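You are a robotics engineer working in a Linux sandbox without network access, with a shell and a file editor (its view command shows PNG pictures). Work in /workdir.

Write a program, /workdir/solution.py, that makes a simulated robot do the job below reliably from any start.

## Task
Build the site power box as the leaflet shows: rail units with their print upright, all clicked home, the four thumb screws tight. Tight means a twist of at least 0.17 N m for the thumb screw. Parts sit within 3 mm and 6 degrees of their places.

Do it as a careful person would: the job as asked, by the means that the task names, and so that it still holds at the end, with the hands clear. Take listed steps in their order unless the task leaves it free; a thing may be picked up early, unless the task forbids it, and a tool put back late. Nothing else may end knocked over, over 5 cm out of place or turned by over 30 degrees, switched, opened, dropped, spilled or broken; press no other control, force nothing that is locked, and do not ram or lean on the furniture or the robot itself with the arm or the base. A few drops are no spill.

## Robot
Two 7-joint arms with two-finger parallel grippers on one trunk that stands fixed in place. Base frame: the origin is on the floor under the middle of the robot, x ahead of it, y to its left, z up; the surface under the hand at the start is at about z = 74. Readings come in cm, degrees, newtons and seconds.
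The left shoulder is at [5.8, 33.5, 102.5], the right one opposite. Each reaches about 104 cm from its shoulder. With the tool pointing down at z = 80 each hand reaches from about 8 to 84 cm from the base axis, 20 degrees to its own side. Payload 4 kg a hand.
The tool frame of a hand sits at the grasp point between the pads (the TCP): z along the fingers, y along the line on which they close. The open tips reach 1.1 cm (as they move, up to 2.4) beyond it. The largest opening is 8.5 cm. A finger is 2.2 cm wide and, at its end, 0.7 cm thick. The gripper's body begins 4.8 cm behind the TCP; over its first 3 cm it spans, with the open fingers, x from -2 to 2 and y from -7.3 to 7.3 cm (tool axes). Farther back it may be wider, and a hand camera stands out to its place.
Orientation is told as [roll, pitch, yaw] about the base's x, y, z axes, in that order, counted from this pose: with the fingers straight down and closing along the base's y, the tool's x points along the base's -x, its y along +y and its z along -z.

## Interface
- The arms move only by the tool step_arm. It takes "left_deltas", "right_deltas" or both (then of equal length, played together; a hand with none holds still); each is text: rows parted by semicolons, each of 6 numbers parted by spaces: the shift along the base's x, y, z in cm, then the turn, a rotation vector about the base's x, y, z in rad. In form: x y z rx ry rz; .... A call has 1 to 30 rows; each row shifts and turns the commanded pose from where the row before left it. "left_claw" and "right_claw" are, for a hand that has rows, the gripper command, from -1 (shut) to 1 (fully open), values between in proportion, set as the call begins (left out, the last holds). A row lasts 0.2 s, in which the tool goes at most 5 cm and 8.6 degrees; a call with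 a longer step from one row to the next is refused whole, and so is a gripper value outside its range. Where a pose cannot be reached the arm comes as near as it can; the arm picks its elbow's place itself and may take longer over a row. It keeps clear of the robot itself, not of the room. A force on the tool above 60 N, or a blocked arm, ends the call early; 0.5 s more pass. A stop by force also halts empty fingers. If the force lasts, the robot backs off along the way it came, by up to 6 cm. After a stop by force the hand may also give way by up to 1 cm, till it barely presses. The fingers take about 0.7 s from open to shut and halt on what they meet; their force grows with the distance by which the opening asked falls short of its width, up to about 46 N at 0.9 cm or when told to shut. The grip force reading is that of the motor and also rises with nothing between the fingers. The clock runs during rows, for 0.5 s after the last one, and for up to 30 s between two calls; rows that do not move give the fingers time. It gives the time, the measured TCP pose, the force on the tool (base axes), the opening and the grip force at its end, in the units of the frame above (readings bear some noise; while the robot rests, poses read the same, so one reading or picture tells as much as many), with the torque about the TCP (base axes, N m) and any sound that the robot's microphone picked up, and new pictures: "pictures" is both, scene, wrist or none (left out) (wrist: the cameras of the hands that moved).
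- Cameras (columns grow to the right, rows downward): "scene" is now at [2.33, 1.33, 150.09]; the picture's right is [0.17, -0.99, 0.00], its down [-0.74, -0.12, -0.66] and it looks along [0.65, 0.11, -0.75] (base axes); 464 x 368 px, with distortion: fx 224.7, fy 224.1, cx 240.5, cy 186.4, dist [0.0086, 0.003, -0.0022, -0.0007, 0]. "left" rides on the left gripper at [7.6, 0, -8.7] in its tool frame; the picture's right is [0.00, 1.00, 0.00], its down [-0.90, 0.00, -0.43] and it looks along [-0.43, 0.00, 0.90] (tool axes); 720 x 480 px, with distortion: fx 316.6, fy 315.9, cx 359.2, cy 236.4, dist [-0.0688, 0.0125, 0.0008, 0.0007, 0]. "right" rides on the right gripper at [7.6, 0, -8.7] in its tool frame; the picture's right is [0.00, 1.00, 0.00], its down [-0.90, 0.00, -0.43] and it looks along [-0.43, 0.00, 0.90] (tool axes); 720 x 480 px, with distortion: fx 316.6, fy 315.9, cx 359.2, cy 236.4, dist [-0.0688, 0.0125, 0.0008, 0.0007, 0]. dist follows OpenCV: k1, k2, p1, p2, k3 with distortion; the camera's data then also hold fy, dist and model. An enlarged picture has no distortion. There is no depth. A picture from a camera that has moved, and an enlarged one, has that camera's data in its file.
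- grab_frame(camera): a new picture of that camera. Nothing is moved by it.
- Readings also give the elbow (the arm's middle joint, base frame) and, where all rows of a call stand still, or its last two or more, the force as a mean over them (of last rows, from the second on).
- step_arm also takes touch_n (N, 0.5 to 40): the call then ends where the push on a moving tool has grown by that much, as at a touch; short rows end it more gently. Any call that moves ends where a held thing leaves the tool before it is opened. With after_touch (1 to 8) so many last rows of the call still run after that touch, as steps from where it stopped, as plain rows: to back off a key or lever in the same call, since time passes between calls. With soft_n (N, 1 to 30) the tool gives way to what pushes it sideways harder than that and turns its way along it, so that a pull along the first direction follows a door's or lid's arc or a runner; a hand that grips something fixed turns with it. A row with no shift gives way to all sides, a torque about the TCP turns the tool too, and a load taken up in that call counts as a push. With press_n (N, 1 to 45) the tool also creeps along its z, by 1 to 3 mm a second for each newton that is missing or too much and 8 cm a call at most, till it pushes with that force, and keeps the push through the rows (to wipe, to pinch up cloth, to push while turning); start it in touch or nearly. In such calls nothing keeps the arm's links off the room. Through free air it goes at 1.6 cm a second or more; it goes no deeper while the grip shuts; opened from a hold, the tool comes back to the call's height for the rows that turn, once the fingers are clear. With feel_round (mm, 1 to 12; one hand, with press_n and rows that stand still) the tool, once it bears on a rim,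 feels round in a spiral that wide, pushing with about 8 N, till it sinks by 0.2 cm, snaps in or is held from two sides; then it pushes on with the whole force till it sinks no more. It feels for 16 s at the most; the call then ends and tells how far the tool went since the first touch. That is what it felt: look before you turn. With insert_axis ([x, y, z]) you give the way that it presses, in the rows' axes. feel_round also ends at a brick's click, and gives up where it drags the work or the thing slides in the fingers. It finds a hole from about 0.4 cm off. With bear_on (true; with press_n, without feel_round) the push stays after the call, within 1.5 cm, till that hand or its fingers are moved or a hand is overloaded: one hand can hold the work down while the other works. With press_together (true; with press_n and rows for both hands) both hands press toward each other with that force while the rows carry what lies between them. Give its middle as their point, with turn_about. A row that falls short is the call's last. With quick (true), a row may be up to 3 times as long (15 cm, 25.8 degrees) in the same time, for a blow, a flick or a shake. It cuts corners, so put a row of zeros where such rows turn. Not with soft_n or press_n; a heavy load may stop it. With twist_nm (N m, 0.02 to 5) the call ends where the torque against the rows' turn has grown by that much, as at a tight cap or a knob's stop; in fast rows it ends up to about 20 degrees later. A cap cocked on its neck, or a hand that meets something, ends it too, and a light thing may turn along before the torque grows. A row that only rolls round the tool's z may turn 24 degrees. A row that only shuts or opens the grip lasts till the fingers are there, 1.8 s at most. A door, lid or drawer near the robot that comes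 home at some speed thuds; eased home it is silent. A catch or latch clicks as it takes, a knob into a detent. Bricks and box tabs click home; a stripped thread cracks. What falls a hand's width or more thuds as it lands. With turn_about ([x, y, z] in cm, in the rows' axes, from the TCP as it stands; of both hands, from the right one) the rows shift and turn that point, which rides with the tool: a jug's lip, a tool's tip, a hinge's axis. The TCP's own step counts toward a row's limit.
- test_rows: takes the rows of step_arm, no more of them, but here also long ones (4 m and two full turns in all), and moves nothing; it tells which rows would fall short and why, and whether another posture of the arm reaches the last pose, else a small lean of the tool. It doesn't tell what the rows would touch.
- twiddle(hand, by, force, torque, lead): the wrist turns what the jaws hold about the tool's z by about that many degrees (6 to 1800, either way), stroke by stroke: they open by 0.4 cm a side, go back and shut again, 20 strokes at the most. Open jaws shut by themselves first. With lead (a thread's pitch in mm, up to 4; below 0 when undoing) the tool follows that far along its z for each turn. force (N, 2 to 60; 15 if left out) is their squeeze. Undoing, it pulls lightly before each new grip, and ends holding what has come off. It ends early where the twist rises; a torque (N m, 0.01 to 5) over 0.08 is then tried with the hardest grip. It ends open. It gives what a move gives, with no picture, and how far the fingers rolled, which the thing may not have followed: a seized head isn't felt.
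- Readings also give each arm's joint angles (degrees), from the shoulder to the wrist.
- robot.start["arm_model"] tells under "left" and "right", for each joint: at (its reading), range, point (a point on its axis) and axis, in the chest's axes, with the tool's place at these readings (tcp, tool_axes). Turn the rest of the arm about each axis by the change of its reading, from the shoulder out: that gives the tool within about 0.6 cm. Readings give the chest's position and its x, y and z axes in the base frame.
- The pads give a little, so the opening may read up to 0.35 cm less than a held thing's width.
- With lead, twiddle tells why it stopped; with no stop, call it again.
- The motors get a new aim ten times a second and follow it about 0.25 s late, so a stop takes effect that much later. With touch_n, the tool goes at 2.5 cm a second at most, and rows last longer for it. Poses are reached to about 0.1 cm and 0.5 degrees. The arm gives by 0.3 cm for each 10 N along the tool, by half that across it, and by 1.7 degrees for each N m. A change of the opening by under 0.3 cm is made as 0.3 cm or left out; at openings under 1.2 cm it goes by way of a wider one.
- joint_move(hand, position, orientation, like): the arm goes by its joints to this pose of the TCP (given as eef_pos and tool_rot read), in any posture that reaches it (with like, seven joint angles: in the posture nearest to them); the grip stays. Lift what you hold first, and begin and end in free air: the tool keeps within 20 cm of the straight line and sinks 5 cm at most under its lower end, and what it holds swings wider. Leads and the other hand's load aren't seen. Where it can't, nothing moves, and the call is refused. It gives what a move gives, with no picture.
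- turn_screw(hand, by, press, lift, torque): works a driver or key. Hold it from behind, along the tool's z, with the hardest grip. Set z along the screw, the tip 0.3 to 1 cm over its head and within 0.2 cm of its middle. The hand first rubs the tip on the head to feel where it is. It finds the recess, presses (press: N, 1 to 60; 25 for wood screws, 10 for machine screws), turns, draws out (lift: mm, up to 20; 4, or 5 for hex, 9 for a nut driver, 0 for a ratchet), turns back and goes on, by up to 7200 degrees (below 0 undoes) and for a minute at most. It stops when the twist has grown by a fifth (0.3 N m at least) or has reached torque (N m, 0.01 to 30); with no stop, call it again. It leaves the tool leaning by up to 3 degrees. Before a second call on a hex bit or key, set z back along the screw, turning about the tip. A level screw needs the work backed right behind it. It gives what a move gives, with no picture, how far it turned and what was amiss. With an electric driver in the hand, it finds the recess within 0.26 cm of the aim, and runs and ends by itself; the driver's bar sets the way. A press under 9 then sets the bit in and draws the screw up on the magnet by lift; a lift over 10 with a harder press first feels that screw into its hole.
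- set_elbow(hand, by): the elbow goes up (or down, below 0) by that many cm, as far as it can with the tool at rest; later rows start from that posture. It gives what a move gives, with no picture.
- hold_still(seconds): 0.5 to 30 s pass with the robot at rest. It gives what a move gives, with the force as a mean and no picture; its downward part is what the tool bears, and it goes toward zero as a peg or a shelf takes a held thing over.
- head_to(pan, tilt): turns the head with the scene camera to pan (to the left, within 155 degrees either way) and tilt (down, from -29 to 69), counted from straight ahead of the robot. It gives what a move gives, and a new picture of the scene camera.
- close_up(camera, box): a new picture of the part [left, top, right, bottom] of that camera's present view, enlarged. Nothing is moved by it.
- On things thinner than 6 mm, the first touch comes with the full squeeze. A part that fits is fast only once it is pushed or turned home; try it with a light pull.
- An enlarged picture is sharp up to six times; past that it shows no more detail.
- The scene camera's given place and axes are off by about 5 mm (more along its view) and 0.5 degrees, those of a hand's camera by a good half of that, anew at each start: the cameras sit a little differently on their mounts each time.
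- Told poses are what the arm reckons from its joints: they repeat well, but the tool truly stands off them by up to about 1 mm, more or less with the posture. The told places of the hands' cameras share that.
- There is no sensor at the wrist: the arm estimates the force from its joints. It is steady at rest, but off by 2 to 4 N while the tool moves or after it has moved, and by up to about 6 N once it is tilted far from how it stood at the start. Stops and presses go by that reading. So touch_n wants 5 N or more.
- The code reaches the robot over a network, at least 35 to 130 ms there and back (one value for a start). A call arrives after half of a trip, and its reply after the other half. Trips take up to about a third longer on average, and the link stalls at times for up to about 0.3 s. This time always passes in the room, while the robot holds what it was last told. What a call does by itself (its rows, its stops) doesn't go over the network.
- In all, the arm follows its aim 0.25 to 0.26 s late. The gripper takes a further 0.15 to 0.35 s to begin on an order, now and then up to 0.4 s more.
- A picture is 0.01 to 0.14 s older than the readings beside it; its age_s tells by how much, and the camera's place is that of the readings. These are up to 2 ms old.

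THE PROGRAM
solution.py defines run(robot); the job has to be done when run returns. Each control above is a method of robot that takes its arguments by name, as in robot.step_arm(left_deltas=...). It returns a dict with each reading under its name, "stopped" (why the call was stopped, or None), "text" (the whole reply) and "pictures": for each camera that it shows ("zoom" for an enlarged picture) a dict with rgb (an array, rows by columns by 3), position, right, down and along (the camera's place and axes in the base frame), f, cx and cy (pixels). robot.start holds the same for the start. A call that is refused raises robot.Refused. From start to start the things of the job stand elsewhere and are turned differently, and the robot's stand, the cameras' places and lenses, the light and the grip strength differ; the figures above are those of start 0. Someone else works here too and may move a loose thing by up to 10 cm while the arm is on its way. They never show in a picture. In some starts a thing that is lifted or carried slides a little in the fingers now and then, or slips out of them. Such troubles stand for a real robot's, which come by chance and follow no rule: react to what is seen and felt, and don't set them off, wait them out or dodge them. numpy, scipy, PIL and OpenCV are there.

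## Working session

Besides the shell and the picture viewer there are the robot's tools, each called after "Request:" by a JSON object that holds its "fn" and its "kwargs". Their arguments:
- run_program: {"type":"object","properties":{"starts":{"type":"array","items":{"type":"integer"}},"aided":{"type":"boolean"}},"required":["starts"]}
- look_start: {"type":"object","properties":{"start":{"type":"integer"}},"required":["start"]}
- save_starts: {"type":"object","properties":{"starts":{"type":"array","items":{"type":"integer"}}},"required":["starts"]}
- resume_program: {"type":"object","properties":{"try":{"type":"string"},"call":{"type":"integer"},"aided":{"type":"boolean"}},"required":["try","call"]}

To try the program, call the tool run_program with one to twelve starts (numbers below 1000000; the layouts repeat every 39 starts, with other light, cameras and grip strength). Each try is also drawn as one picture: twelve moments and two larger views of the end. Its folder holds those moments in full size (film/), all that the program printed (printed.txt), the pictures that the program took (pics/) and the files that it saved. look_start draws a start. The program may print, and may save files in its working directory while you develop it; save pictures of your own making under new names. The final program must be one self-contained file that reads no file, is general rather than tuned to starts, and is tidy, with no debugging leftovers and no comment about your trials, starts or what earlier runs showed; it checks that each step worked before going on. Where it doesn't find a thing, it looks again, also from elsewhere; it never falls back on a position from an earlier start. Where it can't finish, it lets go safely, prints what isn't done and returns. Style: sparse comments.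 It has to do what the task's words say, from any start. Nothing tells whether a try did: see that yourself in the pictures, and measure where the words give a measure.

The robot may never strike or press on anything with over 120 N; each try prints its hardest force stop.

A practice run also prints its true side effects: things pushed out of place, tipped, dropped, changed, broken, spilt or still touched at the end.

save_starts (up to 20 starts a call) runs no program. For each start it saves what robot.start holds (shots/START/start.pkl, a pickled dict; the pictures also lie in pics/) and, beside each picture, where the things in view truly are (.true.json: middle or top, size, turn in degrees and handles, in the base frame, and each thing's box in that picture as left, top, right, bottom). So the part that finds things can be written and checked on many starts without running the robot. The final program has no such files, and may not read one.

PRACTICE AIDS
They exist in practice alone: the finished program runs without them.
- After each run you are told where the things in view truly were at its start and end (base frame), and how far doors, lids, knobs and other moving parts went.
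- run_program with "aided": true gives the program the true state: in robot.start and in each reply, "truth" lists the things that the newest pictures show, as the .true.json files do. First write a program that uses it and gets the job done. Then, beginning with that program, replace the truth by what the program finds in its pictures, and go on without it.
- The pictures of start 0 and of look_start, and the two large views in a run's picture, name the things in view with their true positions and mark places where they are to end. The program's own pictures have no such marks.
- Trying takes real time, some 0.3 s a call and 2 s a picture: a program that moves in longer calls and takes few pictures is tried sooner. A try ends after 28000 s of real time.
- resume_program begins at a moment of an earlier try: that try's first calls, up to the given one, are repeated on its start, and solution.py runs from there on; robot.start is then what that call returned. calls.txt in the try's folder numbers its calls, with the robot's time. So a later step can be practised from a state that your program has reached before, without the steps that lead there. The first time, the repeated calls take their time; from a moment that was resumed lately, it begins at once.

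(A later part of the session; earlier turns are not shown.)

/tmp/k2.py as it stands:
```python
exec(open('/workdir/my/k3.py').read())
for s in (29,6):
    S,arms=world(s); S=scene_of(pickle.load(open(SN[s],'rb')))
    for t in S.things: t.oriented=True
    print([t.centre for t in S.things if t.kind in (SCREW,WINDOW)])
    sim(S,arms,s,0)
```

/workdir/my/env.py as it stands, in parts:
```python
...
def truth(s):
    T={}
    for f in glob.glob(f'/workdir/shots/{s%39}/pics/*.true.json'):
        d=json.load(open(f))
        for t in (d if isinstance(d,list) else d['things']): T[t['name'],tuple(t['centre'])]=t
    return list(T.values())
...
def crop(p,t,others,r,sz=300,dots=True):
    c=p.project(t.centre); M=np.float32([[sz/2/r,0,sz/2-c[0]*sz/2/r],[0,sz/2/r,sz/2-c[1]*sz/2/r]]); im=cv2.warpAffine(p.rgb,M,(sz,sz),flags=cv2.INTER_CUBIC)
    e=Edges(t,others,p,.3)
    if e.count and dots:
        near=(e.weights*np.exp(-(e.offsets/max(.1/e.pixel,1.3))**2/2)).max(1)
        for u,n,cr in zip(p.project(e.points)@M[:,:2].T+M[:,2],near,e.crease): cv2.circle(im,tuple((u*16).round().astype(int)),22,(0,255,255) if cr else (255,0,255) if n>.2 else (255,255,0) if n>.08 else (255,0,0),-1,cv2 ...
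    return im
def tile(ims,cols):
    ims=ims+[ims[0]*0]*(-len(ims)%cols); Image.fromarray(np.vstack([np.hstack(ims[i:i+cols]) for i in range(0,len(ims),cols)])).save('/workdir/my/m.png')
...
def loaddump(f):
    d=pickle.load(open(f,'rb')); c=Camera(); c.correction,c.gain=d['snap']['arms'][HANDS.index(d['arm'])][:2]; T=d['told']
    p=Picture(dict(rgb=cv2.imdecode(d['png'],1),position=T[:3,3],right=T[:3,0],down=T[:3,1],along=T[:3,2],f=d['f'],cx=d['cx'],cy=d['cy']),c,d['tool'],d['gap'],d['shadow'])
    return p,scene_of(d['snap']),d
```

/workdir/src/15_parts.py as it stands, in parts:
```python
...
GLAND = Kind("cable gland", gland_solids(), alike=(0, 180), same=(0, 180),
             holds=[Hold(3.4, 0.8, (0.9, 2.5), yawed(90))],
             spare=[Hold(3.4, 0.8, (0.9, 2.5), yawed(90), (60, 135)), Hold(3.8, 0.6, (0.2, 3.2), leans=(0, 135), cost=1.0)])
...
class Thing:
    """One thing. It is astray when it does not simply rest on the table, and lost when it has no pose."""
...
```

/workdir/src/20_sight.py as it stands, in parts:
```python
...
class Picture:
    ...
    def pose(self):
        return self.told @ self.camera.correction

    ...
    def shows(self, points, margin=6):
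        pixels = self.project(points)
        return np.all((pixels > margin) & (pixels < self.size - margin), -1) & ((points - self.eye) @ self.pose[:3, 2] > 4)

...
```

```bash
cd /workdir && sed -n 236,460p src/60_job.py; cat my/dbg.py my/e1.py my/inj2.py
```

```text
        thing.astray, thing.trust, thing.handled = astray, 1, thing.handled + 1
        if astray or thing.kind.at_rest(thing.pose):
            thing.put(thing.pose)
        else:
            self.scene.lose(thing, gone=True)

    def hover(self, move, slides=SLIDES[:1]):
        """Lifts the held thing, brings it straight over its place and returns the tool's pose at that place."""
        arm, scene = move.arm, self.scene
        arm.free(glide(arm.aim, raised(arm.aim, 1.5), 0.75))
        for _ in range(3):
            arm.travel(move.goal @ inv(arm.hold), scene.relief())
            self.look(arm, move.goal[:3, 3], slides)
            if move.anchor is not None and move.anchor.pose is None:
                raise Failed("the case has moved")
            tool = move.goal @ inv(arm.hold)
            above = raised(tool, arm.aim[2, 3] - tool[2, 3])
            if distance(above, arm.aim) < 1 and angle(above, arm.aim) < 6:
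                break
        planned = move.goal @ arm.grasp.tool
        slid = distance(tool, planned) > 0.5 or angle(tool, planned) > 5
        if slid and not has_room(tool[None], arm.grasp.width, arm.grasp.opening, scene.relief(), 0.4)[0]:
            raise Failed(f"the {move.thing.kind.name} has slid in the fingers")
        arm.free(glide(arm.aim, above))
        return tool

    def set_down(self, move):
        arm = move.arm
        tool = self.hover(move)
        if not arm.lower(raised(tool, -0.15), 10, 0.8):
            if not arm.emptied:
                self.scene.block(move.goal)
            raise Failed(f"the {move.thing.kind.name} could not be set down")
        self.leave(self.release(arm))

    def gauge(self, arm, tool):
        """Touches the cover beside the hole with the screw's tip; returns the tool's pose at the hole, corrected by what was felt."""
        case, relief = self.scene.case.pose, self.scene.relief()
        inward = -np.sign(apply(inv(case), (tool @ arm.hold)[:3, 3]))
        spots = pose(np.array([(1.1, 0, 0), (0.8, 0.8, 0), (0, 1.1, 0)]) * inward @ case[:3, :3].T) @ raised(tool, SCREW_SINK)
        spot = spots[np.argmin(relief.lacking(spots, np.vstack(hand_points(SCREW_HEAD, SCREW_HEAD)[:2]), 1))]
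        arm.free(glide(arm.aim, raised(spot, arm.aim[2, 3] - spot[2, 3])))
        arm.lower(raised(spot, 0.9), 10, 0.3)
        arm.lower(raised(spot, -1.0), 10, 0, 0.15)
        error = arm.tool[2, 3] - spot[2, 3]
        log("  gauge %.2f" % error)
        if arm.emptied or abs(error) > 0.85:
            raise Failed("the thumb screw has slid in the fingers")
        return raised(tool, error)

    def feel_in(self, arm, tool, radius):
        """Lowers the held thing at its place, then at spots around that, until it sinks in."""
        kind = arm.held.kind
        allowed, depth, step, stretch = 0.7 if kind in RAIL_UNITS + OUTLETS else 0.32, 1.5, 2.0, 1
        if kind is SCREW:
            tool, allowed, depth, step, stretch = self.gauge(arm, tool), 0.18, 0.7, 0.15, 2
        across = unit(tool[:3, 1] * (1, 1, 0))
        ring = turn("z", [0, 180, 60, 240, 120, 300])[:, :2, 0] @ [stretch * np.cross(across, Z), across]
        for aside in [0 * X, *(radius * ring)]:
            spot = pose(aside) @ tool
            if aside.any() or kind is SCREW:
                arm.free([raised(arm.aim, 0.6), raised(spot, arm.aim[2, 3] + 0.6 - spot[2, 3])])
            sunk = arm.lower(raised(spot, -depth), 10, depth + allowed, step)
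            log("  proud %.2f" % (arm.tool[2, 3] - tool[2, 3]))
            if arm.emptied:
                raise Failed(f"the {kind.name} slipped")
            if sunk:
                return arm.tool[2, 3] - tool[2, 3] > -0.6 * depth
        return False

    def press_home(self, arm):
        """Presses the held part down; one that should click and does not is pressed harder and tried with a light pull."""
        kind = arm.held.kind
        if kind not in (SCREW, COVER):
            arm.line(raised(arm.aim, -5), 1.0, touch_n=40)
        if kind not in CLICKING or arm.clicked:
            return True
        rest = arm.aim
        arm.run(glide(rest, raised(rest, -1.5), 0.3) + [raised(rest, -1.5), rest])
        if arm.clicked or arm.line(raised(rest, 1), 0.25, touch_n=7)["stopped"]:
            arm.line(rest)
            return True
        return False

    def seat(self, move):
        arm, thing, kind = move.arm, move.thing, move.thing.kind
        twins = move.goal @ kind.same
        home = kind in CLICKING and np.any((distance(twins, thing.pose) < 0.5) & (angle(twins, thing.pose) < 5)) and self.press_home(arm)
        for radius, slides in ((0.15, SLIDES[:1]), (0.3, SLIDES), (0.2, SLIDES)):
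            home = home or self.feel_in(arm, self.hover(move, slides), radius) and self.press_home(arm)
        if not home:
            raise Failed(f"the {kind.name} does not go into its place")
        self.release(arm)

    def run_down(self, arm, stroke):
        """Turns a screw with the full grip: first past the length of its thread, then until a slow twist meets the torque."""
        step = angle(stroke[0], stroke[1])
        for turned in np.arange(0, 2 * SCREW_TURN, step * (len(stroke) - 1)):
            arm.grip(0.0)
            if abs(arm.gap - SCREW_HEAD) > 0.4:
                raise Failed("the fingers did not close on the thumb screw")
            slow = round(22 / step) if turned > SCREW_TURN + 90 else 0
            if slow and "torque" in (arm.line(stroke[slow], 1.7, twist_nm=TIGHT)["stopped"] or ""):
                return
            arm.free(stroke[slow + 1:])
            arm.grip(SCREW_HEAD + 1)
            arm.free(stroke[-2::-1])
        raise Failed("a thumb screw does not tighten")

    def tighten(self, screw, seat):
        scene = self.scene
        arm, stroke = best_stroke(scene, sorted(self.arms, key=lambda arm: arm is not self.active), screw, seat)
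        log("NOTE stroke", arm.name, len(stroke), tilt(stroke[0]).round())
        self.use(arm)
        arm.travel(arm.within_reach(standoff(scene.case.pose @ stroke[0])), scene.relief(), scene.case.pose @ stroke, WIDEST)
        self.look(arm, screw.centre)
        if not self.standing([screw], seat):
            raise Failed("a thumb screw does not stand in its hole")
        stroke = list(scene.case.pose @ stroke)
        arm.travel(stroke[0], scene.relief(), stroke, SCREW_HEAD + 1)
        try:
            if not arm.lower(stroke[0], 12, 0.3):
                raise Failed("the fingers met something at the thumb screw")
            self.run_down(arm, stroke)
        finally:
            arm.grip(SCREW_HEAD + 1)
            arm.line(raised(arm.aim, 3))
        scene.things.remove(screw)

    def standing(self, screws, seat):
        """The screw that stands in a seat, if any."""
        case = self.scene.case.pose
        return next((s for s in screws if case is not None and s.pose is not None and upright(s.pose) and distance(s.pose, case @ seat) < 0.9), None)

    def let_go(self):
        """Frees the hand: sets down what it holds, also if that has turned in the fingers, or notes where it fell."""
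        arm, scene = self.active, self.scene
        for attempt in range(4):
            if arm.emptied:
                thing, arm.held = arm.held, None
                if arm.gap > 0.4:
                    arm.lower(raised(arm.aim, TABLE_Z - arm.aim[2, 3]), 10, 0)
                    arm.grip(min(arm.gap + 1, WIDEST))
                thing.pose = pose(np.clip(arm.trail[:3, 3] - arm.tool[:3, 3], -4, 4)) @ arm.tool @ arm.hold
                scene.things.append(thing)
                scene.lose(thing, gone=True)
                thing.shunned = []
                arm.line(arm.within_reach(raised(arm.aim, 7)))
            with suppress(Failed):
                if arm.held and attempt < 3:
                    self.set_down(Planner(scene, self.arms, arm.held, None).stow(arm))
                elif arm.held:
                    arm.lower(raised(arm.aim, TABLE_Z - arm.aim[2, 3]), 10, 0)
                    self.leave(self.release(arm))

    def advance(self, kind, seat):
        """One move toward fitting a part; tells whether it is fitted."""
        things = self.find(kind)
        if kind is SCREW and (screw := self.standing(things, seat)):
            self.tighten(screw, seat)
            return True
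        move = self.approach(kind, raised(seat, SCREW_TRAVEL * (kind is SCREW)))
        if not move.grasp.width:
            self.drag(move)
            return False
        with move.shunned_on_failure():
            self.take(move)
            if move.place is None:
                if kind is BUSBAR and move.grasp.width > 2:
                    self.hand_over(move.arm)
                self.let_go()
            elif move.anchor is None:
                self.set_down(move)
            else:
                self.seat(move)
        if move.anchor is not None and kind is SCREW:
            move.thing.pose = move.goal
            self.leave(move.thing, astray=True)
        return move.anchor is not None and kind is not SCREW

    def fit_part(self, kind, seat):
        """Works on a part until it is fitted; after every second mishap it takes a fresh look at the part and the case."""
        scene, troubles = self.scene, []
        for _ in range(18):
            try:
                if self.advance(kind, seat):
                    return scene.case.seated.append((kind, seat))
            except Failed as failure:
                log("FAILED", failure)
                troubles.append(str(failure))
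                self.let_go()
                if troubles.count(troubles[-1]) > 4:
                    break
                if len(troubles) % 2 == 0 and not scene.lost:
                    for place in [t.centre for t in scene.known if t.kind in (kind, CASE)]:
                        self.rescan(place)
        raise Failed(troubles[-1] if troubles else f"the {kind.name} could not be brought to its place")

    def undone(self):
        return [f"{kind.name} not {'tight' if kind is SCREW else 'fitted'}" for kind, _ in STEPS[len(self.scene.case.seated):]]


def run(robot):
    job = Job(robot)
    try:
        job.survey()
        for kind, place in STEPS:
            job.fit_part(kind, pose(place))
    except Failed as failure:
        print(f"Stopped, as {failure}.")
    for arm in job.arms:
        with suppress(Failed):
            job.park(arm)
    print("Not done: " + ", ".join(job.undone()) if job.undone() else "The power box is built.")


# ======== DEBUG
import time, pickle, traceback, os, re
LOG = open("log.txt", "w")
def log(*a):
    print(*a, file=LOG, flush=True)
def fmt(m):
    return "%s t%.0f h%.0f" % (np.round(m[:3, 3], 2), np.degrees(np.arccos(min(1, abs(m[2, 2])))), heading(m))
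def diff(a, b):
    d = inv(a) @ b
    return "%s %s" % (np.round(d[:3, 3], 2), np.round(np.degrees(rotvec(d[:3, :3])), 1))
NCALL, TRUTH, JOB = [0], [None], [None]
_call = Arm.call
def call(self, control, **arguments):
    if control == "joint_move": log("  joints", self.reading("joint angles"), "like", arguments.get("like"), np.round(arguments["position"]), np.round(arguments["orientation"]))
    reply = _call(self, control, **arguments)
    NCALL[0] += 1
    if reply.get("truth"): TRUTH[0] = reply["truth"]
    opts = {k: (v.count(";") + 1 if isinstance(v, str) else np.round(v, 2).tolist()) for k, v in arguments.items() if k not in ("hand", "camera", "box")}
    extra = [l for l in reply["text"].split("\n") if not re.match(r"(left|right|chest|head|time_s)[_ :]", l) and l.strip() and l != reply["stopped"]]
    if control != "close_up":
        log("#%d %.0fs %s %s" % (NCALL[0], reply["time_s"], control[:5], " ".join("%s=%s" % (k.replace("left_", "L").replace("right_", "R"), v) for k, v in opts.items())),
            "| %s t%.0f F%s g%.2f" % (self.tool[:3, 3].round(2), tilt(self.tool), self.reading("wrist_force").round(0), self.gap),
            "STOP " + re.sub(r"stopped in row|\(\w+ hand\)|; the commanded pose now lies on the row's line, as far along as the tool got", "", reply["stopped"]).replace("the force on the tool changed by as much as was asked", "touch") if reply["stopped"] else "", " / ".join(extra)[:VERBOSE])
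    return reply
VERBOSE = 400
Arm.call = call
def draw(p, things, name):
    im = p.rgb.copy()
    for t in things:
        if not p.shows(t.centre, -250): continue
        e = Edges(t, [q for o in things if o is not t for q in o.parts], p, .2)
        if not e.count: continue
        near = (e.weights * np.exp(-(e.offsets / max(.06 / e.pixel, 1.3)) ** 2 / 2)).max(1)
        for u, n, c in zip(p.project(e.points), near, e.crease):
            cv2.circle(im, tuple((u * 16).round().astype(int)), 12, (0, 255, 255) if c else (255, 0, 255) if n > .15 else (255, 255, 0) if n > .04 else (255, 0, 0), -1, cv2.LINE_AA, 4)
    cv2.imwrite(name, im[..., ::-1], [1, 88])
_picture = Arm.picture
LAST = [None]
def picture(self, box, shadow=0.25):
    p = LAST[0] = _picture(self, box, shadow)
    p.call = NCALL[0]
    d = dict(png=cv2.imencode(".png", p.rgb)[1], told=p.told, f=p.focal, cx=p.middle[0], cy=p.middle[1], tool=self.tool, gap=self.gap, shadow=shadow, arm=self.name,
             held=self.held and KINDS.index(self.held.kind), hold=self.hold, planned=self.held and inv(self.grasp.tool), truth=TRUTH[0], snap=snapshot(JOB[0]))
    pickle.dump(d, open("p%03d.pkl" % NCALL[0], "wb"))
    return LAST[0]
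Arm.picture = picture
def truth_error(t):
    if not TRUTH[0] or t.kind in (SCREW, WINDOW, STRIP, LEAFLET): return ""
    d = min([q for q in TRUTH[0] if t.kind.name.split()[0] in q["name"]] or TRUTH[0], key=lambda q: np.linalg.norm(q["centre"] - t.centre))
    return "e%s" % np.round(t.centre - d["centre"], 1)
_look = Job.look
def look(self, arm, focus, *a):
    for t in self.scene.known: t.merit = None
    before, hold = {t: t.pose for t in self.scene.known}, arm.hold
    r = _look(self, arm, focus, *a)
    draw(LAST[0], self.scene.known + ([arm.held] if arm.held else []), "v%03d.jpg" % NCALL[0])
    log("  look v%03d" % NCALL[0], "odd", [o.round() for o in r], "; ".join("%s %.2f %s" % (t.kind.name[:6], t.merit, "LOST" if t.pose is None else "d%.2f%s %s" % (np.linalg.norm(t.centre - apply(p, t.kind.shape.centre)), "o" * t.oriented, truth_error(t))) for t, p in before.items() if t.merit is not None))
    if arm.held: log("  hold %.2f" % arm.held.merit, np.round(apply(arm.hold, arm.held.kind.shape.centre) - apply(hold, arm.held.kind.shape.centre), 2), np.round(np.degrees(rotvec(arm.hold[:3, :3] @ hold[:3, :3].T)), 1), truth_error(arm.held))
    return r
Job.look = look
_take = Job.take
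def take(self, move):
    log("TAKE", move.thing.kind.name, move.arm.name, "cost %.1f w%.1f tilt %.0f/%.0f" % (move.cost, move.grasp.width, tilt(move.tool), -1 if move.place is None else tilt(move.goal @ move.grasp.tool)), fmt(move.thing.pose), "astray" * move.thing.astray, "->", "seat" if move.anchor else "any" if move.place is None else fmt(move.goal))
    return _take(self, move)
Job.take = take
_drag = Job.drag
def drag(self, move):
    log("NOTE DRAG", move.thing.kind.name, move.arm.name, "t%.0f" % tilt(move.tool), fmt(move.thing.pose), "->", fmt(move.goal)); _drag(self, move)
Job.drag = drag
_init = Job.__init__
def init(self, robot):
    _init(self, robot); JOB[0] = self
Job.__init__ = init
_search, _lose = Scene.search, Scene.lose
def search(self, *a, **k):
    before = self.lost; _search(self, *a, **k)
    if 0 < len(before) < 8 and len(self.lost) < len(before): log("NOTE search@%d" % NCALL[0], " ".join("%s:%s" % (t.kind.name[:5], "-" if t.pose is None else "%.2f%s" % (t.merit, t.centre.round().astype(int))) for t in before))
_hunt, _recheck = Scene.hunt, Scene.recheck
def hunt(self, thing, pictures, around):
    t0 = time.process_time(); _hunt(self, thing, pictures, around)
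    log("NOTE hunt@%d %s %.2f/%.2f" % (NCALL[0], thing.kind.name[:5], thing.merit, thing.score), "-" if thing.pose is None else "%s z%s%s %s" % (thing.centre.round(1), thing.pose[2, :3].round(1), "A" * thing.astray, truth_error(thing)), "%.0fs" % (time.process_time() - t0))
    pickle.dump(dict(kind=KINDS.index(thing.kind), around=around, calls=[p.call for p in pictures], pose=thing.pose), open("h%03d.pkl" % NCALL[0], "wb"))
    for p in pictures: draw(p, self.known, "v%03d.jpg" % p.call)
def recheck(self, pictures):
    before = self.lost; _recheck(self, pictures)
    for t in before:
        if t.pose is not None: log("NOTE back@%d %s %.2f" % (NCALL[0], t.kind.name[:5], t.merit))
Scene.hunt, Scene.recheck = hunt, recheck
def lose(self, thing, gone=False):
    log("NOTE lost@%d %s %.2f" % (NCALL[0], thing.kind.name[:5], getattr(thing, "merit", None) or 0)); _lose(self, thing, gone)
Scene.search, Scene.lose = search, lose
_survey = Job.survey
def survey(self):
    _survey(self)
    log("SURVEY lost", [t.kind.name for t in self.scene.lost], "; ".join("%s %.2f%s %s" % (t.kind.name[:6], t.merit, "o" * t.oriented, np.round(t.centre).astype(int)) for t in self.scene.known))
    for a in self.arms: log(" cam", a.camera.gain.round(2), diff(np.eye(4), a.camera.correction))
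Job.survey = survey
KINDS = [CASE, LEAFLET, STRIP] + [k for k, _ in STEPS]
def snapshot(job):
    s = job.scene
    return dict(table=s.table, active=job.active.name, seated=[(KINDS.index(k), p) for k, p in s.case.seated],
                things=[(KINDS.index(t.kind), t.pose, t.oriented, t.handled) for t in s.things], extra=[(t.astray, t.last, t.former) for t in s.things],
                joints=[a.reading("joint angles") for a in job.arms], arms=[(a.camera.correction, a.camera.gain, a.mount, a.aim, a.opening) for a in job.arms], call=NCALL[0])
_advance = Job.advance
def advance(self, kind, seat):
    pickle.dump(snapshot(self), open("s%03d.pkl" % NCALL[0], "wb"))
    log("== %s at call %d cpu %.0f real %.0f" % (kind.name, NCALL[0], time.process_time(), time.time() - T0))
    return _advance(self, kind, seat)
Job.advance = advance
T0 = time.time()
def restore(robot, path):
    d = pickle.load(open(path, "rb"))
    first = pickle.load(open("/workdir/shots/0/start.pkl", "rb"))
    class R:
        start = {**first, **{k: v for k, v in robot.start.items() if k != "pictures"}}
        def __getattr__(self, k): return getattr(robot, k)
    job = Job(R())
    job.scene = Scene(d["table"]); job.scene.things = []
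    for k, p, o, h in d["things"]:
        t = job.scene.case if KINDS[k] is CASE else Thing(KINDS[k])
        t.pose, t.oriented, t.handled = p, o, h
        job.scene.things.append(t)
    for t, e in zip(job.scene.things, d.get("extra", [])): t.astray, t.last, t.former = e
    job.scene.case.seated = [(KINDS[k], p) for k, p in d["seated"]]
    for a, v in zip(job.arms, d["arms"]): a.camera.correction, a.camera.gain, a.mount, a.aim, a.opening = v
    job.active = job.arms[HANDS.index(d["active"])]
    NCALL[0] = d["call"]
    return job
def guarded(f):
    try: f()
    except Exception:
        log(traceback.format_exc()); print(traceback.format_exc().strip().split("\n")[-1])
    print("calls", NCALL[0], "cpu %.0f real %.0f" % (time.process_time(), time.time() - T0))
_run = run
def run(robot):
    guarded(lambda: _run(robot))
    job = JOB[0]
    def f():
        c = job.scene.case
        if c.pose is not None:
            p = job.overlook(c.centre, 30); draw(p, job.scene.known, 'end.jpg'); cv2.imwrite('end_raw.jpg', p.rgb[..., ::-1])
        job.park(job.active)
    guarded(f)
RNG, ARMED, KNOCKED, ODDS = np.random.default_rng(int(time.time() * 1000) % 100000), [False], [False], 0.25
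_free, _take2 = Arm.free, Job.take
def take(self, move):
    _take2(self, move)
    kind = move.thing.kind
    ARMED[0] = RNG.random() < (1.0 if kind is BUSBAR and not KNOCKED[0] else 0.6 if kind in (COVER, WINDOW, GLAND) and move.thing.handled == 0 else ODDS)
    KNOCKED[0] |= kind is BUSBAR
Job.take = take
def free(self, path, opening=None):
    if ARMED[0] and self.held and len(path) > 3:
        ARMED[0] = False
        k = int(RNG.integers(1, len(path)))
        log("NOTE INJECT %d/%d" % (k, len(path)), self.held.kind.name[:5], path[k][:3, 3].round())
        self.run(path[:k]); self.run((path[k:] + path[-1:] * 4)[:4], opening=min(WIDEST, self.gap + 1.5))
        self.line(raised(self.aim, 6)); self.grip(0.0)
        raise Failed("injected drop %d" % NCALL[0])
    return _free(self, path, opening)
Arm.free = free
```

```bash
cd /workdir && cat src/40_arm.py; cat my/env.py my/k1.py my/k2.py my/f.sh my/sum.py
```

```text
# ---------------------------------------------------------------- arms

class Kinematics:
    UPPER, FORE = 42.08, 31.43
    SWIVELS = np.arange(-45.0, 61.0, 15.0)

    def __init__(self, start, hand):
        model = start["arm_model"][hand]
        points = np.array(model["point"]) + start["chest position"]
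        self.side = 1 if hand == "left" else -1
        self.signs = np.array([-self.side, 1, self.side, 1, self.side, 1, self.side])
        self.shoulder = np.r_[points[0, :2], points[1, 2]]
        self.hand = np.linalg.norm(np.subtract(model["tcp"], model["point"][5]))
        self.limits = np.array(model["range"])
        self.flange = np.eye(3)
        self.flange = self.chain(model["at"])[0][:3, :3].T @ np.array(model["tool_axes"]).T

    def chain(self, joints):
        """Tool pose, and each joint's axis and place."""
        frame, place, axes, places = np.eye(3), self.shoulder, [], []
        for k, length in enumerate((0, 0, self.UPPER, 0, self.FORE, 0, self.hand)):
            axes.append(self.signs[k] * frame[:, 1 if k % 2 else 2])
            places.append(place)
            frame = frame @ turn("y" if k % 2 else "z", self.signs[k] * joints[k])
            place = place + length * frame[:, 2]
        return pose(place, frame @ self.flange), np.array(axes), np.array(places)

    def margin(self, joints):
        return np.minimum(joints - self.limits[:, 0], self.limits[:, 1] - joints)

    def solve(self, tools):
        """The best elbow-up posture for each tool pose, and its strain (inf when out of reach)."""
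        wrist = backed(tools, self.hand)[..., None, :3, 3]
        length = np.linalg.norm(wrist - self.shoulder, axis=-1, keepdims=True)
        out = (wrist - self.shoulder) / length
        along = (self.UPPER ** 2 - self.FORE ** 2 + length ** 2) / (2 * length)
        aside, swivel = unit(np.cross(Z, out)), np.radians(self.SWIVELS)[:, None]
        bend = np.cos(swivel) * np.cross(out, aside) + self.side * np.sin(swivel) * aside
        elbow = along * out + np.sqrt(np.maximum(self.UPPER ** 2 - along ** 2, 0)) * bend

        def polar(v):
            return np.degrees(np.arctan2(v[..., 1], v[..., 0])), np.degrees(np.arccos(np.clip(unit(v)[..., 2], -1, 1)))

        j1, j2 = polar(elbow)
        behind = np.sum(elbow[..., :2] * out[..., :2], -1) < 0
        j1, j2 = np.where(behind, j1 - 180 * np.sign(j1), j1), np.where(behind, -j2, j2)
        frame = turn("z", j1) @ turn("y", j2)
        j3, j4 = polar(np.einsum("...ji,...j->...i", frame, length * out - elbow))
        rest = np.swapaxes(frame @ turn("z", j3) @ turn("y", j4), -1, -2) @ tools[..., None, :3, :3] @ self.flange.T
        j5, j6 = polar(rest[..., 2])
        j7 = np.degrees(np.arctan2(rest[..., 2, 1], -rest[..., 2, 0]))
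        joints = np.stack([j1, j2, j3, j4, j5, j6, j7], -1) * self.signs
        margin = self.margin(joints)[..., [0, 1, 2, 4, 5, 6]].min(-1)
        slack, outward = self.UPPER + self.FORE - length[..., 0], wrist[..., 1] * self.side
        strain = (((self.SWIVELS - 7) / 35) ** 2 + (np.maximum(30 - margin, 0) / 12) ** 2 + (np.maximum(30 - j6, 0) / 12) ** 2
                  + (np.maximum(np.abs(j5) - j6 - 20, 0) / 40) ** 2
                  + (np.maximum(5 - slack, 0) / 2) ** 2 + (np.maximum(j4 - 115, 0) / 12) ** 2 + (np.minimum(outward + 8, 0) / 12) ** 2)
        in_the_way = (wrist[..., 0] < 24) & (outward < 45) | (wrist[..., 0] < 12) | (outward < -27)
        strain[(margin < 6) | (slack < 0.8) | (j4 > 136) | (j6 < 10) | in_the_way] = np.inf
        best = strain.argmin(-1)[..., None]
        return np.take_along_axis(joints, best[..., None], -2)[..., 0, :], np.take_along_axis(strain, best, -1)[..., 0]

    def strain(self, tools):
        return self.solve(tools)[1]

    def follow(self, joints, path):
        """The posture after following a path with the least joint motion, or None if a joint runs out."""
        joints = np.array(joints, float)
        for goal in path:
            for _ in range(3):
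                tool, axes, places = self.chain(joints)
                jacobian = np.r_[np.cross(axes, tool[:3, 3] - places).T / 100, axes.T]
                error = np.r_[(goal[:3, 3] - tool[:3, 3]) / 100, rotvec(goal[:3, :3] @ tool[:3, :3].T)]
                joints += np.degrees(jacobian.T @ np.linalg.solve(jacobian @ jacobian.T + 1e-5 * np.eye(6), error))
            if self.margin(joints).min() < 2 or np.linalg.norm(error) > 0.005:
                return None
        return joints


def glide(a, b, step=4.8, extra_turns=0, pivot=0.0):
    """Poses from a to b. The point pivot cm behind the tool goes straight; the roll may go the long way round."""
    a, b = backed(a, pivot), backed(b, pivot)
    swing = rotvec(aligning(a[:3, 2], b[:3, 2]))
    roll = heading((spin(swing) @ a[:3, :3]).T @ b[:3, :3]) + 360 * extra_turns
    n = int(np.ceil(max(distance(a, b), np.hypot(np.degrees(np.linalg.norm(swing)), roll) * 4.8 / 8.3, 1e-3) / step))
    t = np.arange(1, n + 1)[:, None] / n
    return list(backed(pose(a[:3, 3] + t * (b[:3, 3] - a[:3, 3]), spin(t * swing) @ a[:3, :3] @ turn("z", t[:, 0] * roll)), -pivot))


def arch(path, lacking):
    """The lowest arch over a path that gives each pose the height it lacks, in steps as long as a row allows."""
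    path = np.array(path)
    heights = path[:, 2, 3] + np.maximum(lacking, 0)
    along = np.arange(len(path))
    points = np.r_[np.c_[along, heights], [[0, 0], [along[-1], 0]]]
    knots = np.sort([k for k in ConvexHull(points).vertices if k < len(path)])
    path[:, 2, 3] = np.interp(along, knots, heights[knots])
    dense = [path[0]] + [at for a, b in zip(path, path[1:]) for at in glide(a, b, 1.0)]
    kept = dense[:1]
    for at, following in zip(dense[1:], dense[2:]):
        if distance(kept[-1], following) > 4.9 or angle(kept[-1], following) > 8.4:
            kept.append(at)
    return kept + dense[-1:]


class Arm:
    def __init__(self, robot, name, readings):
        self.robot, self.name, self.readings = robot, name, readings
        self.kinematics, self.camera = Kinematics(robot.start, name), Camera()
        self.aim, self.trail, self.opening = self.tool, self.tool, WIDEST
        self.mount = inv(self.tool) @ camera_pose(robot.start["pictures"][name])
        self.held = self.hold = self.grasp = None
        self.clicked = False

    def reading(self, key):
        return np.array(self.readings[f"{self.name}_{key}"], float)

    @property
    def tool(self):
        return pose(self.reading("eef_pos"), Rotation.from_euler("xyz", self.reading("tool_rot"), degrees=True).as_matrix() @ DOWN)

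    @property
    def gap(self):
        return float(self.reading("finger_gap"))

    @property
    def emptied(self):
        return self.held is not None and self.gap < self.grasp.width - 0.5

    @property
    def bulk(self):
        """Points all over the hand and what it holds."""
        points = box_points(sum(hand_boxes(min(self.gap, self.opening), max(self.gap, self.opening)), []), 2.5)
        return np.vstack([points, apply(self.hold, bulk_points(self.held.kind))]) if self.held else points

    def call(self, control, **arguments):
        try:
            reply = getattr(self.robot, control)(**arguments)
        except self.robot.Refused as refusal:
            raise Failed(f"{control} was refused: {refusal}") from refusal
        self.readings.update(reply)
        self.clicked |= any("heard" in line and "snap" in line for line in reply["text"].splitlines())
        return reply

    def run(self, path, opening=None, **options):
        """Plays tool poses as rows and returns the last reply."""
        if opening is not None:
            self.opening = opening
            options[f"{self.name}_claw"] = float(np.clip(2 * opening / WIDEST - 1, -1, 1))
        for first in range(0, len(path), 30):
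            steps = list(itertools.pairwise([self.aim] + path[first:first + 30]))
            rows = [np.r_[b[:3, 3] - a[:3, 3], rotvec(b[:3, :3] @ a[:3, :3].T)] for a, b in steps]
            text = ";".join(" ".join(f"{v:.5f}" for v in row) for row in rows)
            reply = self.call("step_arm", **{f"{self.name}_deltas": text}, **options)
            self.trail, self.aim = self.aim, steps[-1][1]
            if reply["stopped"]:
                way = np.array([at for a, b in steps for at in [a] + glide(a, b, 0.05)])
                self.aim = way[np.argmin(distance(way, self.tool) + angle(way, self.tool) / 10)]
                break
        return reply

    def line(self, goal, step=4.8, **options):
        return self.run(glide(self.aim, goal, step), **options)

    def grip(self, opening):
        return self.run([self.aim], opening=opening)

    def swing(self, goal):
        joints = self.kinematics.solve(goal)[0]
        euler = Rotation.from_matrix(goal[:3, :3] @ DOWN).as_euler("xyz", degrees=True)
        self.call("joint_move", hand=self.name, position=goal[:3, 3].tolist(), orientation=euler.tolist(), like=joints.round(1).tolist())
        self.aim = goal

    def picture(self, box, shadow=0.25):
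        reply = self.call("close_up", camera=self.name, box=list(box))
        return Picture(reply["pictures"]["zoom"], self.camera, self.tool, self.gap, shadow)

    def lower(self, goal, force, near, step=2.0):
        """Goes toward goal until the hand is near it or is stopped twice at one place."""
        stop = None
        while self.line(goal, step, touch_n=force)["stopped"] and not self.emptied and distance(self.tool, goal) > near:
            if stop is not None and distance(stop, self.tool) < 0.3:
                break
            stop = self.tool
        return distance(self.tool, goal) <= near and not self.emptied

    def over(self, line, relief):
        """The rows' poses for a line of poses, lifted where the relief is in the way."""
        path = arch(line, relief.lacking(np.array(line), self.bulk, 3))
        return (glide(line[0], path[0], 3.0) if distance(line[0], path[0]) > 0.1 else []) + path[1:]

    def route(self, start, joints, goal, relief, then):
        """The shortest path over the relief to a pose above goal from which the arm can go on, best without folding the wrist over."""
        paths = [self.over([start] + glide(start, goal, 1.5, extra_turns, self.kinematics.hand), relief) for extra_turns in (0, 1, -1)]
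        folding = None
        for path in sorted(paths, key=len):
            reached = self.kinematics.follow(joints, path + [goal, *then])
            if reached is not None and self.comfortable(reached):
                if reached[5] > 0:
                    return path
                folding = folding or path
        return folding

    def within_reach(self, tool):
        """The pose, drawn toward the shoulder as far as need be."""
        inward = unit((self.kinematics.shoulder - tool[:3, 3]) * (1, 1, 0))
        tools = pose(np.outer([0, 1.5, 3, 4.5], inward)) @ tool
        return tools[np.argmax(np.isfinite(self.kinematics.strain(tools)))]

    def comfortable(self, joints):
        elbow_up = self.kinematics.chain(joints)[2][3, 2] > self.kinematics.shoulder[2] + 2
        return self.kinematics.margin(joints).min() > 4 and elbow_up and abs(joints[2]) < 125 and (joints[5] > -45 or self.held is not None)

    def travel(self, goal, relief, then=(), opening=None):
        """Goes to goal, or as far above it as the relief asks."""
        self.opening = self.opening if opening is None else opening
        for remedy in (None, self.detour, self.unwind):
            if remedy:
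                remedy(goal, relief, then)
            path = self.route(self.aim, self.reading("joint angles"), goal, relief, then)
            if path is not None:
                self.free(path + path[-1:], opening)
                self.aim = self.tool
                if distance(self.aim, path[-1]) < 1 and angle(self.aim, path[-1]) < 3:
                    return
        raise Failed(f"the {self.name} arm finds no way")

    def free(self, path, opening=None):
        """Plays a path on which nothing should be met or lost."""
        stopped = self.run(path, opening)["stopped"]
        if stopped or self.emptied:
            raise Failed(f"the {self.name} arm was interrupted: {stopped}")

    def hubs(self, like, relief, height=101):
        """Easy poses that are turned much like the given one, the best first."""
        level = pose((0, 0, 0), aligning(like[:3, 2], -Z) @ like[:3, :3])
        turns = np.concatenate([yawed([0, -20, 20]) @ level, pose(rotation=like[None, :3, :3])])
        places = grid([42, 50, 58], self.kinematics.side * np.array([5, 20, 35, 50]), [height])
        hubs = (pose(places)[:, None] @ turns).reshape(-1, 4, 4)
        costs = self.kinematics.strain(hubs) + distance(hubs, like) / 20 + angle(hubs, like) / 40
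        costs += relief.brink(hubs) / 4 if self.held else hubs[:, 0, 3] / 8
        return hubs[np.argsort(costs)[:np.isfinite(costs).sum()]]

    def springboards(self, goal, relief, then, height=101):
        """Hubs from which goal can be reached in their best posture, each with its path."""
        paths = ((hub, self.route(hub, self.kinematics.solve(hub)[0], goal, relief, then)) for hub in self.hubs(goal, relief, height)[:16])
        return list(itertools.islice(((hub, path) for hub, path in paths if path), 7))

    def detour(self, goal, relief, then):
        """Goes to a low hub from which goal can be reached, if there is one."""
        for hub, onward in self.springboards(goal, relief, then, 88):
            if path := self.route(self.aim, self.reading("joint angles"), hub, relief, [*onward, goal, *then]):
                return self.free(path + path[-1:])

    def unwind(self, goal, relief, then):
        """Takes a fresh posture, high above the table, from which goal can be reached."""
        fresh = self.springboards(goal, relief, then)
        if not fresh:
            raise Failed(f"the {self.name} arm finds no way")
        inward = pose((42, self.kinematics.side * np.clip(self.aim[1, 3] * self.kinematics.side, 15, 50), 101), self.aim[:3, :3])
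        joints = self.reading("joint angles")
        paths = (self.route(self.aim, joints, hub, relief, ()) for hub in [*self.hubs(self.aim, relief)[:6], inward])
        self.free(next(filter(None, paths), None) or glide(self.aim, raised(self.aim, max(0, 101 - self.aim[2, 3]))))
        for hub, _ in fresh:
            with suppress(Failed):
                return self.swing(hub)
import glob,json,pickle,time,os
from PIL import Image
exec(''.join(open(f).read() for f in sorted(glob.glob('/workdir/src/*.py'))))
def truth(s):
    T={}
    for f in glob.glob(f'/workdir/shots/{s%39}/pics/*.true.json'):
        d=json.load(open(f))
        for t in (d if isinstance(d,list) else d['things']): T[t['name'],tuple(t['centre'])]=t
    return list(T.values())
MOUNT=pose([7.6,0,-8.7],np.array([[0,1,0],[-.9026,0,-.4305],[-.4305,0,.9026]]).T)
def loadpic(f,cam,gap=8.5):
    d=json.load(open(f+'.json')); d['rgb']=np.array(Image.open(f+'.png').convert('RGB'))
    return Picture(d,cam,camera_pose(d)@inv(MOUNT),gap)
def overlay(p,things,others=[]):
    im=p.rgb.copy()
    for t in things:
        e=Edges(t,[q for o in things if o is not t for q in o.parts]+others,p,.2)
        if not e.count: continue
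        near=(e.weights*np.exp(-(e.offsets/max(.06/e.pixel,1.3))**2/2)).max(1)
        for u,n,c in zip(p.project(e.points),near,e.crease): cv2.circle(im,tuple((u*16).round().astype(int)),12,(0,255,255) if c else (255,0,255) if n>.15 else (255,0,0) if n>.04 else (0,0,0),-1,cv2.LINE_AA,4)
    return im
def show(ims,cols=2,f='/workdir/my/m.png',k=1):
    ims=[cv2.resize(i,(int(720*k),int(482*k)),interpolation=cv2.INTER_AREA) for i in ims]; ims+= [ims[0]*0]*(-len(ims)%cols)
    Image.fromarray(np.vstack([np.hstack(ims[i:i+cols]) for i in range(0,len(ims),cols)])).save(f)
def loadsurvey(run,n=6):
    z=sorted(glob.glob(f'/workdir/runs/{run}/pics/*_zoom.png'))[:2*n]; cams=[Camera(),Camera()]
    pics=[loadpic(f[:-4],cams[i//n]) for i,f in enumerate(z)]
    for i,c in enumerate(cams): c.balance(pics[n*i:n*i+n])
    return pics,cams
KINDS=[CASE,LEAFLET,STRIP]+[k for k,_ in STEPS]
def loadscene(f,cams=None):
    d=pickle.load(open(f,'rb')); S=Scene(d['table']); S.things=[]
    for k,p,o,h in d['things']:
        t=S.case if KINDS[k] is CASE else Thing(KINDS[k]); t.pose,t.oriented=p,o; S.things.append(t)
    S.case.seated=[(KINDS[k],p) for k,p in d['seated']]
    if cams:
        for c,a in zip(cams[::-1],d['arms']): c.correction,c.gain=a[:2]
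    return S
def crop(p,t,others,r,sz=300,dots=True):
    c=p.project(t.centre); M=np.float32([[sz/2/r,0,sz/2-c[0]*sz/2/r],[0,sz/2/r,sz/2-c[1]*sz/2/r]]); im=cv2.warpAffine(p.rgb,M,(sz,sz),flags=cv2.INTER_CUBIC)
    e=Edges(t,others,p,.3)
    if e.count and dots:
        near=(e.weights*np.exp(-(e.offsets/max(.1/e.pixel,1.3))**2/2)).max(1)
        for u,n,cr in zip(p.project(e.points)@M[:,:2].T+M[:,2],near,e.crease): cv2.circle(im,tuple((u*16).round().astype(int)),22,(0,255,255) if cr else (255,0,255) if n>.2 else (255,255,0) if n>.08 else (255,0,0),-1,cv2.LINE_AA,4)
    return im
def tile(ims,cols):
    ims=ims+[ims[0]*0]*(-len(ims)%cols); Image.fromarray(np.vstack([np.hstack(ims[i:i+cols]) for i in range(0,len(ims),cols)])).save('/workdir/my/m.png')
def scene_of(d):
    S=Scene(d['table']); S.things=[]
    for k,p,o,h in d['things']:
        t=S.case if KINDS[k] is CASE else Thing(KINDS[k]); t.pose,t.oriented=p,o; S.things.append(t)
    S.case.seated=[(KINDS[k],p) for k,p in d['seated']]
    for t,e in zip(S.things,d.get('extra',[])): t.astray,t.last,t.former=e
    return S
def loaddump(f):
    d=pickle.load(open(f,'rb')); c=Camera(); c.correction,c.gain=d['snap']['arms'][HANDS.index(d['arm'])][:2]; T=d['told']
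    p=Picture(dict(rgb=cv2.imdecode(d['png'],1),position=T[:3,3],right=T[:3,0],down=T[:3,1],along=T[:3,2],f=d['f'],cx=d['cx'],cy=d['cy']),c,d['tool'],d['gap'],d['shadow'])
    return p,scene_of(d['snap']),d
import sys
ARGS=sys.argv[1:]
exec(open('/workdir/my/g3.py').read().replace("__name__=='__main__'","False"))
np.set_printoptions(suppress=True,linewidth=200,precision=1)
def state(run,call):
    d=pickle.load(open(f'/workdir/runs/{run}/s{call:03d}.pkl','rb')); S=scene_of(d)
    for t,e in zip(S.things,d['things']): t.handled=e[3]
    _,arms=world(int(run.split('start')[1])%39)
    for a,v,j in zip(arms,d['arms'],d['joints']):
        a.camera.correction,a.camera.gain,a.mount,a.aim,a.opening=v; a.readings[a.name+'_joint angles']=j; a.readings[a.name+'_finger_gap']=8.5
    return S,arms,d
exec(open('/workdir/my/k1.py').read())
def why(S,arms,t,top=8):
    G=grasps_of(t.kind,True); R=S.relief(t); rows=[]
    lift=R.lacking(t.pose,bulk_points(t.kind),3)+1
    print(t.kind.name,t.centre,'local',apply(inv(S.case.pose),t.centre),'h',round(heading(t.pose@pose(rotation=turn('y',-90)))),'lift',lift)
    T=t.pose@G.tools; ok=(tilt(T)<76)&(np.abs(T[:,2,1])<.2)
    for f in np.unique(G.families[ok]):
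        k=np.flatnonzero(G.families==f); k=k[G.openings[k]==G.openings[k].min()]
        room=np.array([R.lacking(T[k],pts,l) for l,pts in enumerate(hand_points(G.widths[k[0]],G.openings[k[0]]))]).T; i=room.max(1).argmin()
        st=[np.max([a.kinematics.strain(raised(T[k[i]],h)) for h in (0,lift)]) for a in arms]; st0=[a.kinematics.strain(T[k[i]]) for a in arms]
        rows.append((max(room[i].max(),0)+3*(min(st)>99),'w%.1f t%.0f z%s x%s lack %s strain %s %s'%(G.widths[k[0]],tilt(T[k[i]]),T[k[i],:3,2],T[k[i],:3,0],room[i].round(2).tolist(),np.array(st0),np.array(st))))
    for _,r in sorted(rows)[:top]: print('  ',r)
f () 
{ 
    awk -v a=$2 -v b=$3 '/^#/{split($1,x,"#"); n=x[2]+0} n>=a&&n<=b' runs/$1/log.txt | cut -c1-${4:-230}
}
"""compact log summary: python my/sum.py RUN [from_call]"""
import sys,re
for run in sys.argv[1].split(','):
    first=int(sys.argv[2]) if len(sys.argv)>2 else 0
    n=0; out=''; print('###',run)
    for l in open(f'/workdir/runs/{run}/log.txt'):
        l=l.rstrip(); m=re.match(r'#(\d+)',l)
        if m: n=int(m[1])
        if n<first: continue
        if l.startswith('TAKE'):
            k=re.match(r'TAKE (.*) (left|right) cost (\S+) w(\S+) tilt (\S+)',l); out+='\n%d %s %s w%s %s%s'%(n,k[1][:5],k[2][0],k[4],k[5],'A'*('astray' in l)+'S'*('seat' in l))
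        elif l.startswith('  hold'): out+=' h'+l[7:11]
        elif l.startswith('  proud'): out+=' p'+l[8:]
        elif l.startswith('  gauge'): out+=' g'+l[8:]
        elif l.startswith('FAILED'): out+=' !%d %s'%(n,l[7:60])
        elif l.startswith('SURVEY'): out+=l[:l.index(']')+1]
        elif l.startswith('NOTE'): out+=' '+l[5:]
        elif m:
            if 'heard' in l: out+=' '+re.search(r'heard: (\w+)',l)[1]
            if 'twist_nm' in l: out+=' T'+(re.search(r'STOP +(\d+)',l)[1] if 'STOP' in l else '-')
            elif 'STOP' in l and ': touch' not in l: out+=' STOP@%d %s'%(n,l[l.index('STOP')+5:][:70])
            if ' joint ' in l: out+=' J'
    print(out)
```

```bash
cd /workdir && python my/sum.py 030_start245 2>&1 | cut -c1-260 | head -50; ls runs/030_start245 | head -30; ls runs/030_start245 | wc -l
```

```text
### 030_start245
 search@44 cable:0.59[79 -6 76]SURVEY lost [] !46 no way to take the cable gland !46 no way to take the cable gland !50 no way to take the cable gland !50 no way to take the cable gland !54 no way to take the cable gland
calls.txt
end.jpg
end_raw.jpg
film
film.png
log.txt
p006.pkl
p008.pkl
p010.pkl
p012.pkl
p014.pkl
p016.pkl
p019.pkl
p021.pkl
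p023.pkl
p025.pkl
p027.pkl
p029.pkl
p031.pkl
p033.pkl
p035.pkl
p038.pkl
p040.pkl
p042.pkl
p044.pkl
p047.pkl
p049.pkl
p051.pkl
p053.pkl
p055.pkl
39
```

```bash
cd /workdir && grep -v "^#" runs/030_start245/log.txt | cut -c1-900 | head -20; cat > /tmp/a.py <<'E'
exec(open('/workdir/my/env.py').read())
for t in truth(245):
    print(t['name'], np.round(t['centre'],1))
p,S,d=loaddump('/workdir/runs/030_start245/p044.pkl')
print(S.table)
E
python /tmp/a.py
```

```text
NOTE search@44 cable:0.59[79 -6 76]
SURVEY lost [] case 0.80o [60 -5 77]; leafle 0.71o [88  3 87]; screw  0.90o [46 -7 75]; cable  0.59o [79 -6 76]; busbar 0.87o [38 -8 75]; main s 0.83o [ 54 -46  76]; earth  0.83o [ 67 -33  77]; surge  0.93 [ 79 -34  75]; supply 0.94 [ 50 -57  75]; circui 0.79o [ 61 -54  75]; circui 0.77o [ 61 -38  75]; circui 0.74o [ 64 -25  75]; neutra 0.94 [ 74 -47  75]; earth  0.92 [ 40 -28  75]; yellow 0.86 [ 50 -26  77]; blue o 0.88 [ 41 -47  77]; blue o 0.85 [ 49 -35  77]; cover 0.85o [65 33 76]; thumb  0.82o [73 -1 75]; thumb  0.78o [49 -5 75]; thumb  0.76o [ 39 -20  75]; thumb  0.75o [40  6 75]; window 0.86o [46 28 75]
 cam [0.73 0.86 0.96] [-0.27  0.25 -0.01] [-0.2  0.1  0.2]
 cam [0.96 1.04 1.08] [-0.21  0.02  0.5 ] [-0.1 -0.  -0.2]
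== cable gland at call 44 cpu 71 real 309
  look v047 odd [] cable  0.62 d0.45o e[ 44.9 -28.8   0. ]; thumb  0.88 d0.07o 
FAILED no way to take the cable gland
== cable gland at call 47 cpu 86 real 335
FAILED no way to take the cable gland
== cable gland at call 51 cpu 95 real 364
FAILED no way to take the cable gland
== cable gland at call 51 cpu 102 real 378
FAILED no way to take the cable gland
== cable gland at call 55 cpu 111 real 398
FAILED no way to take the cable gland
power box case [60.  -5.  76.7]
copper busbar [38.1 -8.2 75.4]
cable gland [34.3 23.2 75.7]
power box cover [65.2 33.1 76.2]
main switch [ 53.7 -45.8  75.8]
earth leakage trip [ 67.  -33.   77.4]
surge arrester [ 79.1 -33.9  74.9]
supply lamp [ 50.1 -56.8  74.9]
circuit breaker [ 61.  -53.8  74.9]
circuit breaker [ 63.6 -24.9  74.9]
circuit breaker [ 60.9 -37.6  74.9]
neutral block [ 73.6 -47.4  74.9]
earth block [ 39.6 -27.9  74.9]
yellow site outlet [ 50.3 -25.6  76.6]
blue site outlet [ 49.3 -34.5  76.6]
blue site outlet [ 41.1 -46.7  76.6]
[69.5 -5.5]
```

```bash
cd /workdir && ls my | tr '\n' ' '; cat my/p2.py; cat my/g4.py
```

```text
NOTES.md b1.py b2.py b3.py b4.py b5.py b6.py build.sh c1.py c2.py col.npy dbg.py drops.py e1.py e2.py e4.py e5.py e6.py e7.py ed.py env.py f.sh g1.py g2.py g3.py g4.py gpar.sh h0.py h1.py h2.py h3.py inj.py inj2.py j1.py k1.py k2.py k3.py kin0.py lab0.pkl lab10.pkl lab16.pkl lab21.pkl lab27.pkl lab3.pkl lab38.pkl lab7.pkl leaf0.png leaf1.png leaf2.png lib0.py m.png m1.pkl m1.py m2.png m2.py m3.py m4.py m5.py meas.py mont.py p1.py p2.py p3.py p4.py p5.py p6.py p7.py par.sh q1.py q2.py q3.py q4.py scenes0.png scenes1.png scenes2.png scenes3.png src_old sum.py summ.py t1.py t2.py t3.py t4.py v0.py w1.py w2.py x1.py import sys
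exec(open('/workdir/my/env.py').read())
def pictures(run):
    cams={h:Camera() for h in HANDS}; pics=[]
    for f in sorted(glob.glob(f'/workdir/runs/{run}/p0[0-3]*.pkl')):
        p,S,d=loaddump(f)
        if S.known: break
        p.camera=cams[d['arm']]; pics.append(p); table=S.table
    for c in cams.values(): c.balance([p for p in pics if p.camera is c])
    return pics,table
def survey(run):
    pics,table=pictures(run); s=int(run.split('start')[1])
    t0=time.time(); S=Scene(table); t00=table.copy(); S.align(pics); S.search(pics,LARGE,True); t1=time.time()
    calibrate(pics,S.known,[]); S.find_leaflet(pics); print(t00,S.table.round(1),"leaf",(S.things[1].pose[:2,3]-S.table).round(1),round(heading(S.things[1].pose),1),round(S.things[1].merit,2),end=" "); S.search(pics); tr=truth(s); out=[]
    for t in S.known:
        d=min(tr,key=lambda q:np.linalg.norm(q['centre']-t.centre)); e=np.linalg.norm(d['centre']-t.centre)
        intr=t.kind not in(LEAFLET,STRIP,WINDOW,SCREW)
        if intr and (e>.45 or abs(t.pose[2,2]-np.cos(np.radians(d['tilt'])))>.15): out.append('%s %.2f BAD %.1f'%(t.kind.name[:7],t.merit,e))
        elif t.kind is SCREW: out.append('%.2f%s'%(t.merit,t.centre.round().astype(int)[:2]))
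        elif t.merit<.68: out.append('%s %.2f'%(t.kind.name[:7],t.merit))
    print(s,len(pics),'t %.0f %.0f'%(t1-t0,time.time()-t1),'LOST',[t.kind.name for t in S.lost],'|',', '.join(out),'odd',[o.round().astype(int)[:2].tolist() for p in pics for o in S.strangers(p)],flush=True)
    return pics,S
if __name__=='__main__':
    for s in sys.argv[1:]: survey(s if 'start' in s else '018_start'+s)
import sys,re
exec(open('/workdir/my/k1.py').read())
def snaps():
    out={}
    for r in sorted(glob.glob('/workdir/runs/0*_start*')):
        fs=glob.glob(r+'/survey.pkl') or sorted(glob.glob(r+'/s[0-9]*.pkl'),key=lambda f:int(re.findall(r's(\d+)\.pkl',f)[0]))[:1]
        for f in fs:
            d=pickle.load(open(f,'rb'))
            if isinstance(d,dict) and 'things' in d and not d['seated'] and len(d['things'])==23 and all(p is not None for _,p,_,_ in d['things']): out[int(r.split('start')[1])%39]=f
    return out
if __name__=='__main__':
    SN=snaps()
    if not ARGS: print(sorted(SN), 'missing',[s for s in range(39) if s not in SN], 'lab',[s for s in range(39) if os.path.exists(f'/workdir/my/lab{s}.pkl')])
    for s in map(int,ARGS):
        S,arms=world(s)
        if s in SN: S=scene_of(pickle.load(open(SN[s],'rb')))
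        for t in S.things: t.oriented=True
        sim(S,arms,s,20)
```

```bash
cd /workdir && cat > /tmp/a.py <<'E'
exec(open('/workdir/my/env.py').read())
ims=[]
for f in sorted(glob.glob('/workdir/runs/030_start245/p0*.pkl')):
    p,S,d=loaddump(f)
    for pt in ([34.3,23.2,75.7],[79,-6,76]):
        if p.shows(np.array(pt),0):
            t=Thing(GLAND,pose((pt[0],pt[1],74)))
            im=crop(p,t,[],70,220,False); cv2.putText(im,f[-7:-4],(3,15),0,.5,(255,0,0)); ims.append(im)
tile(ims[:24],6)
E
python /tmp/a.py
```

```text
(no output)
```

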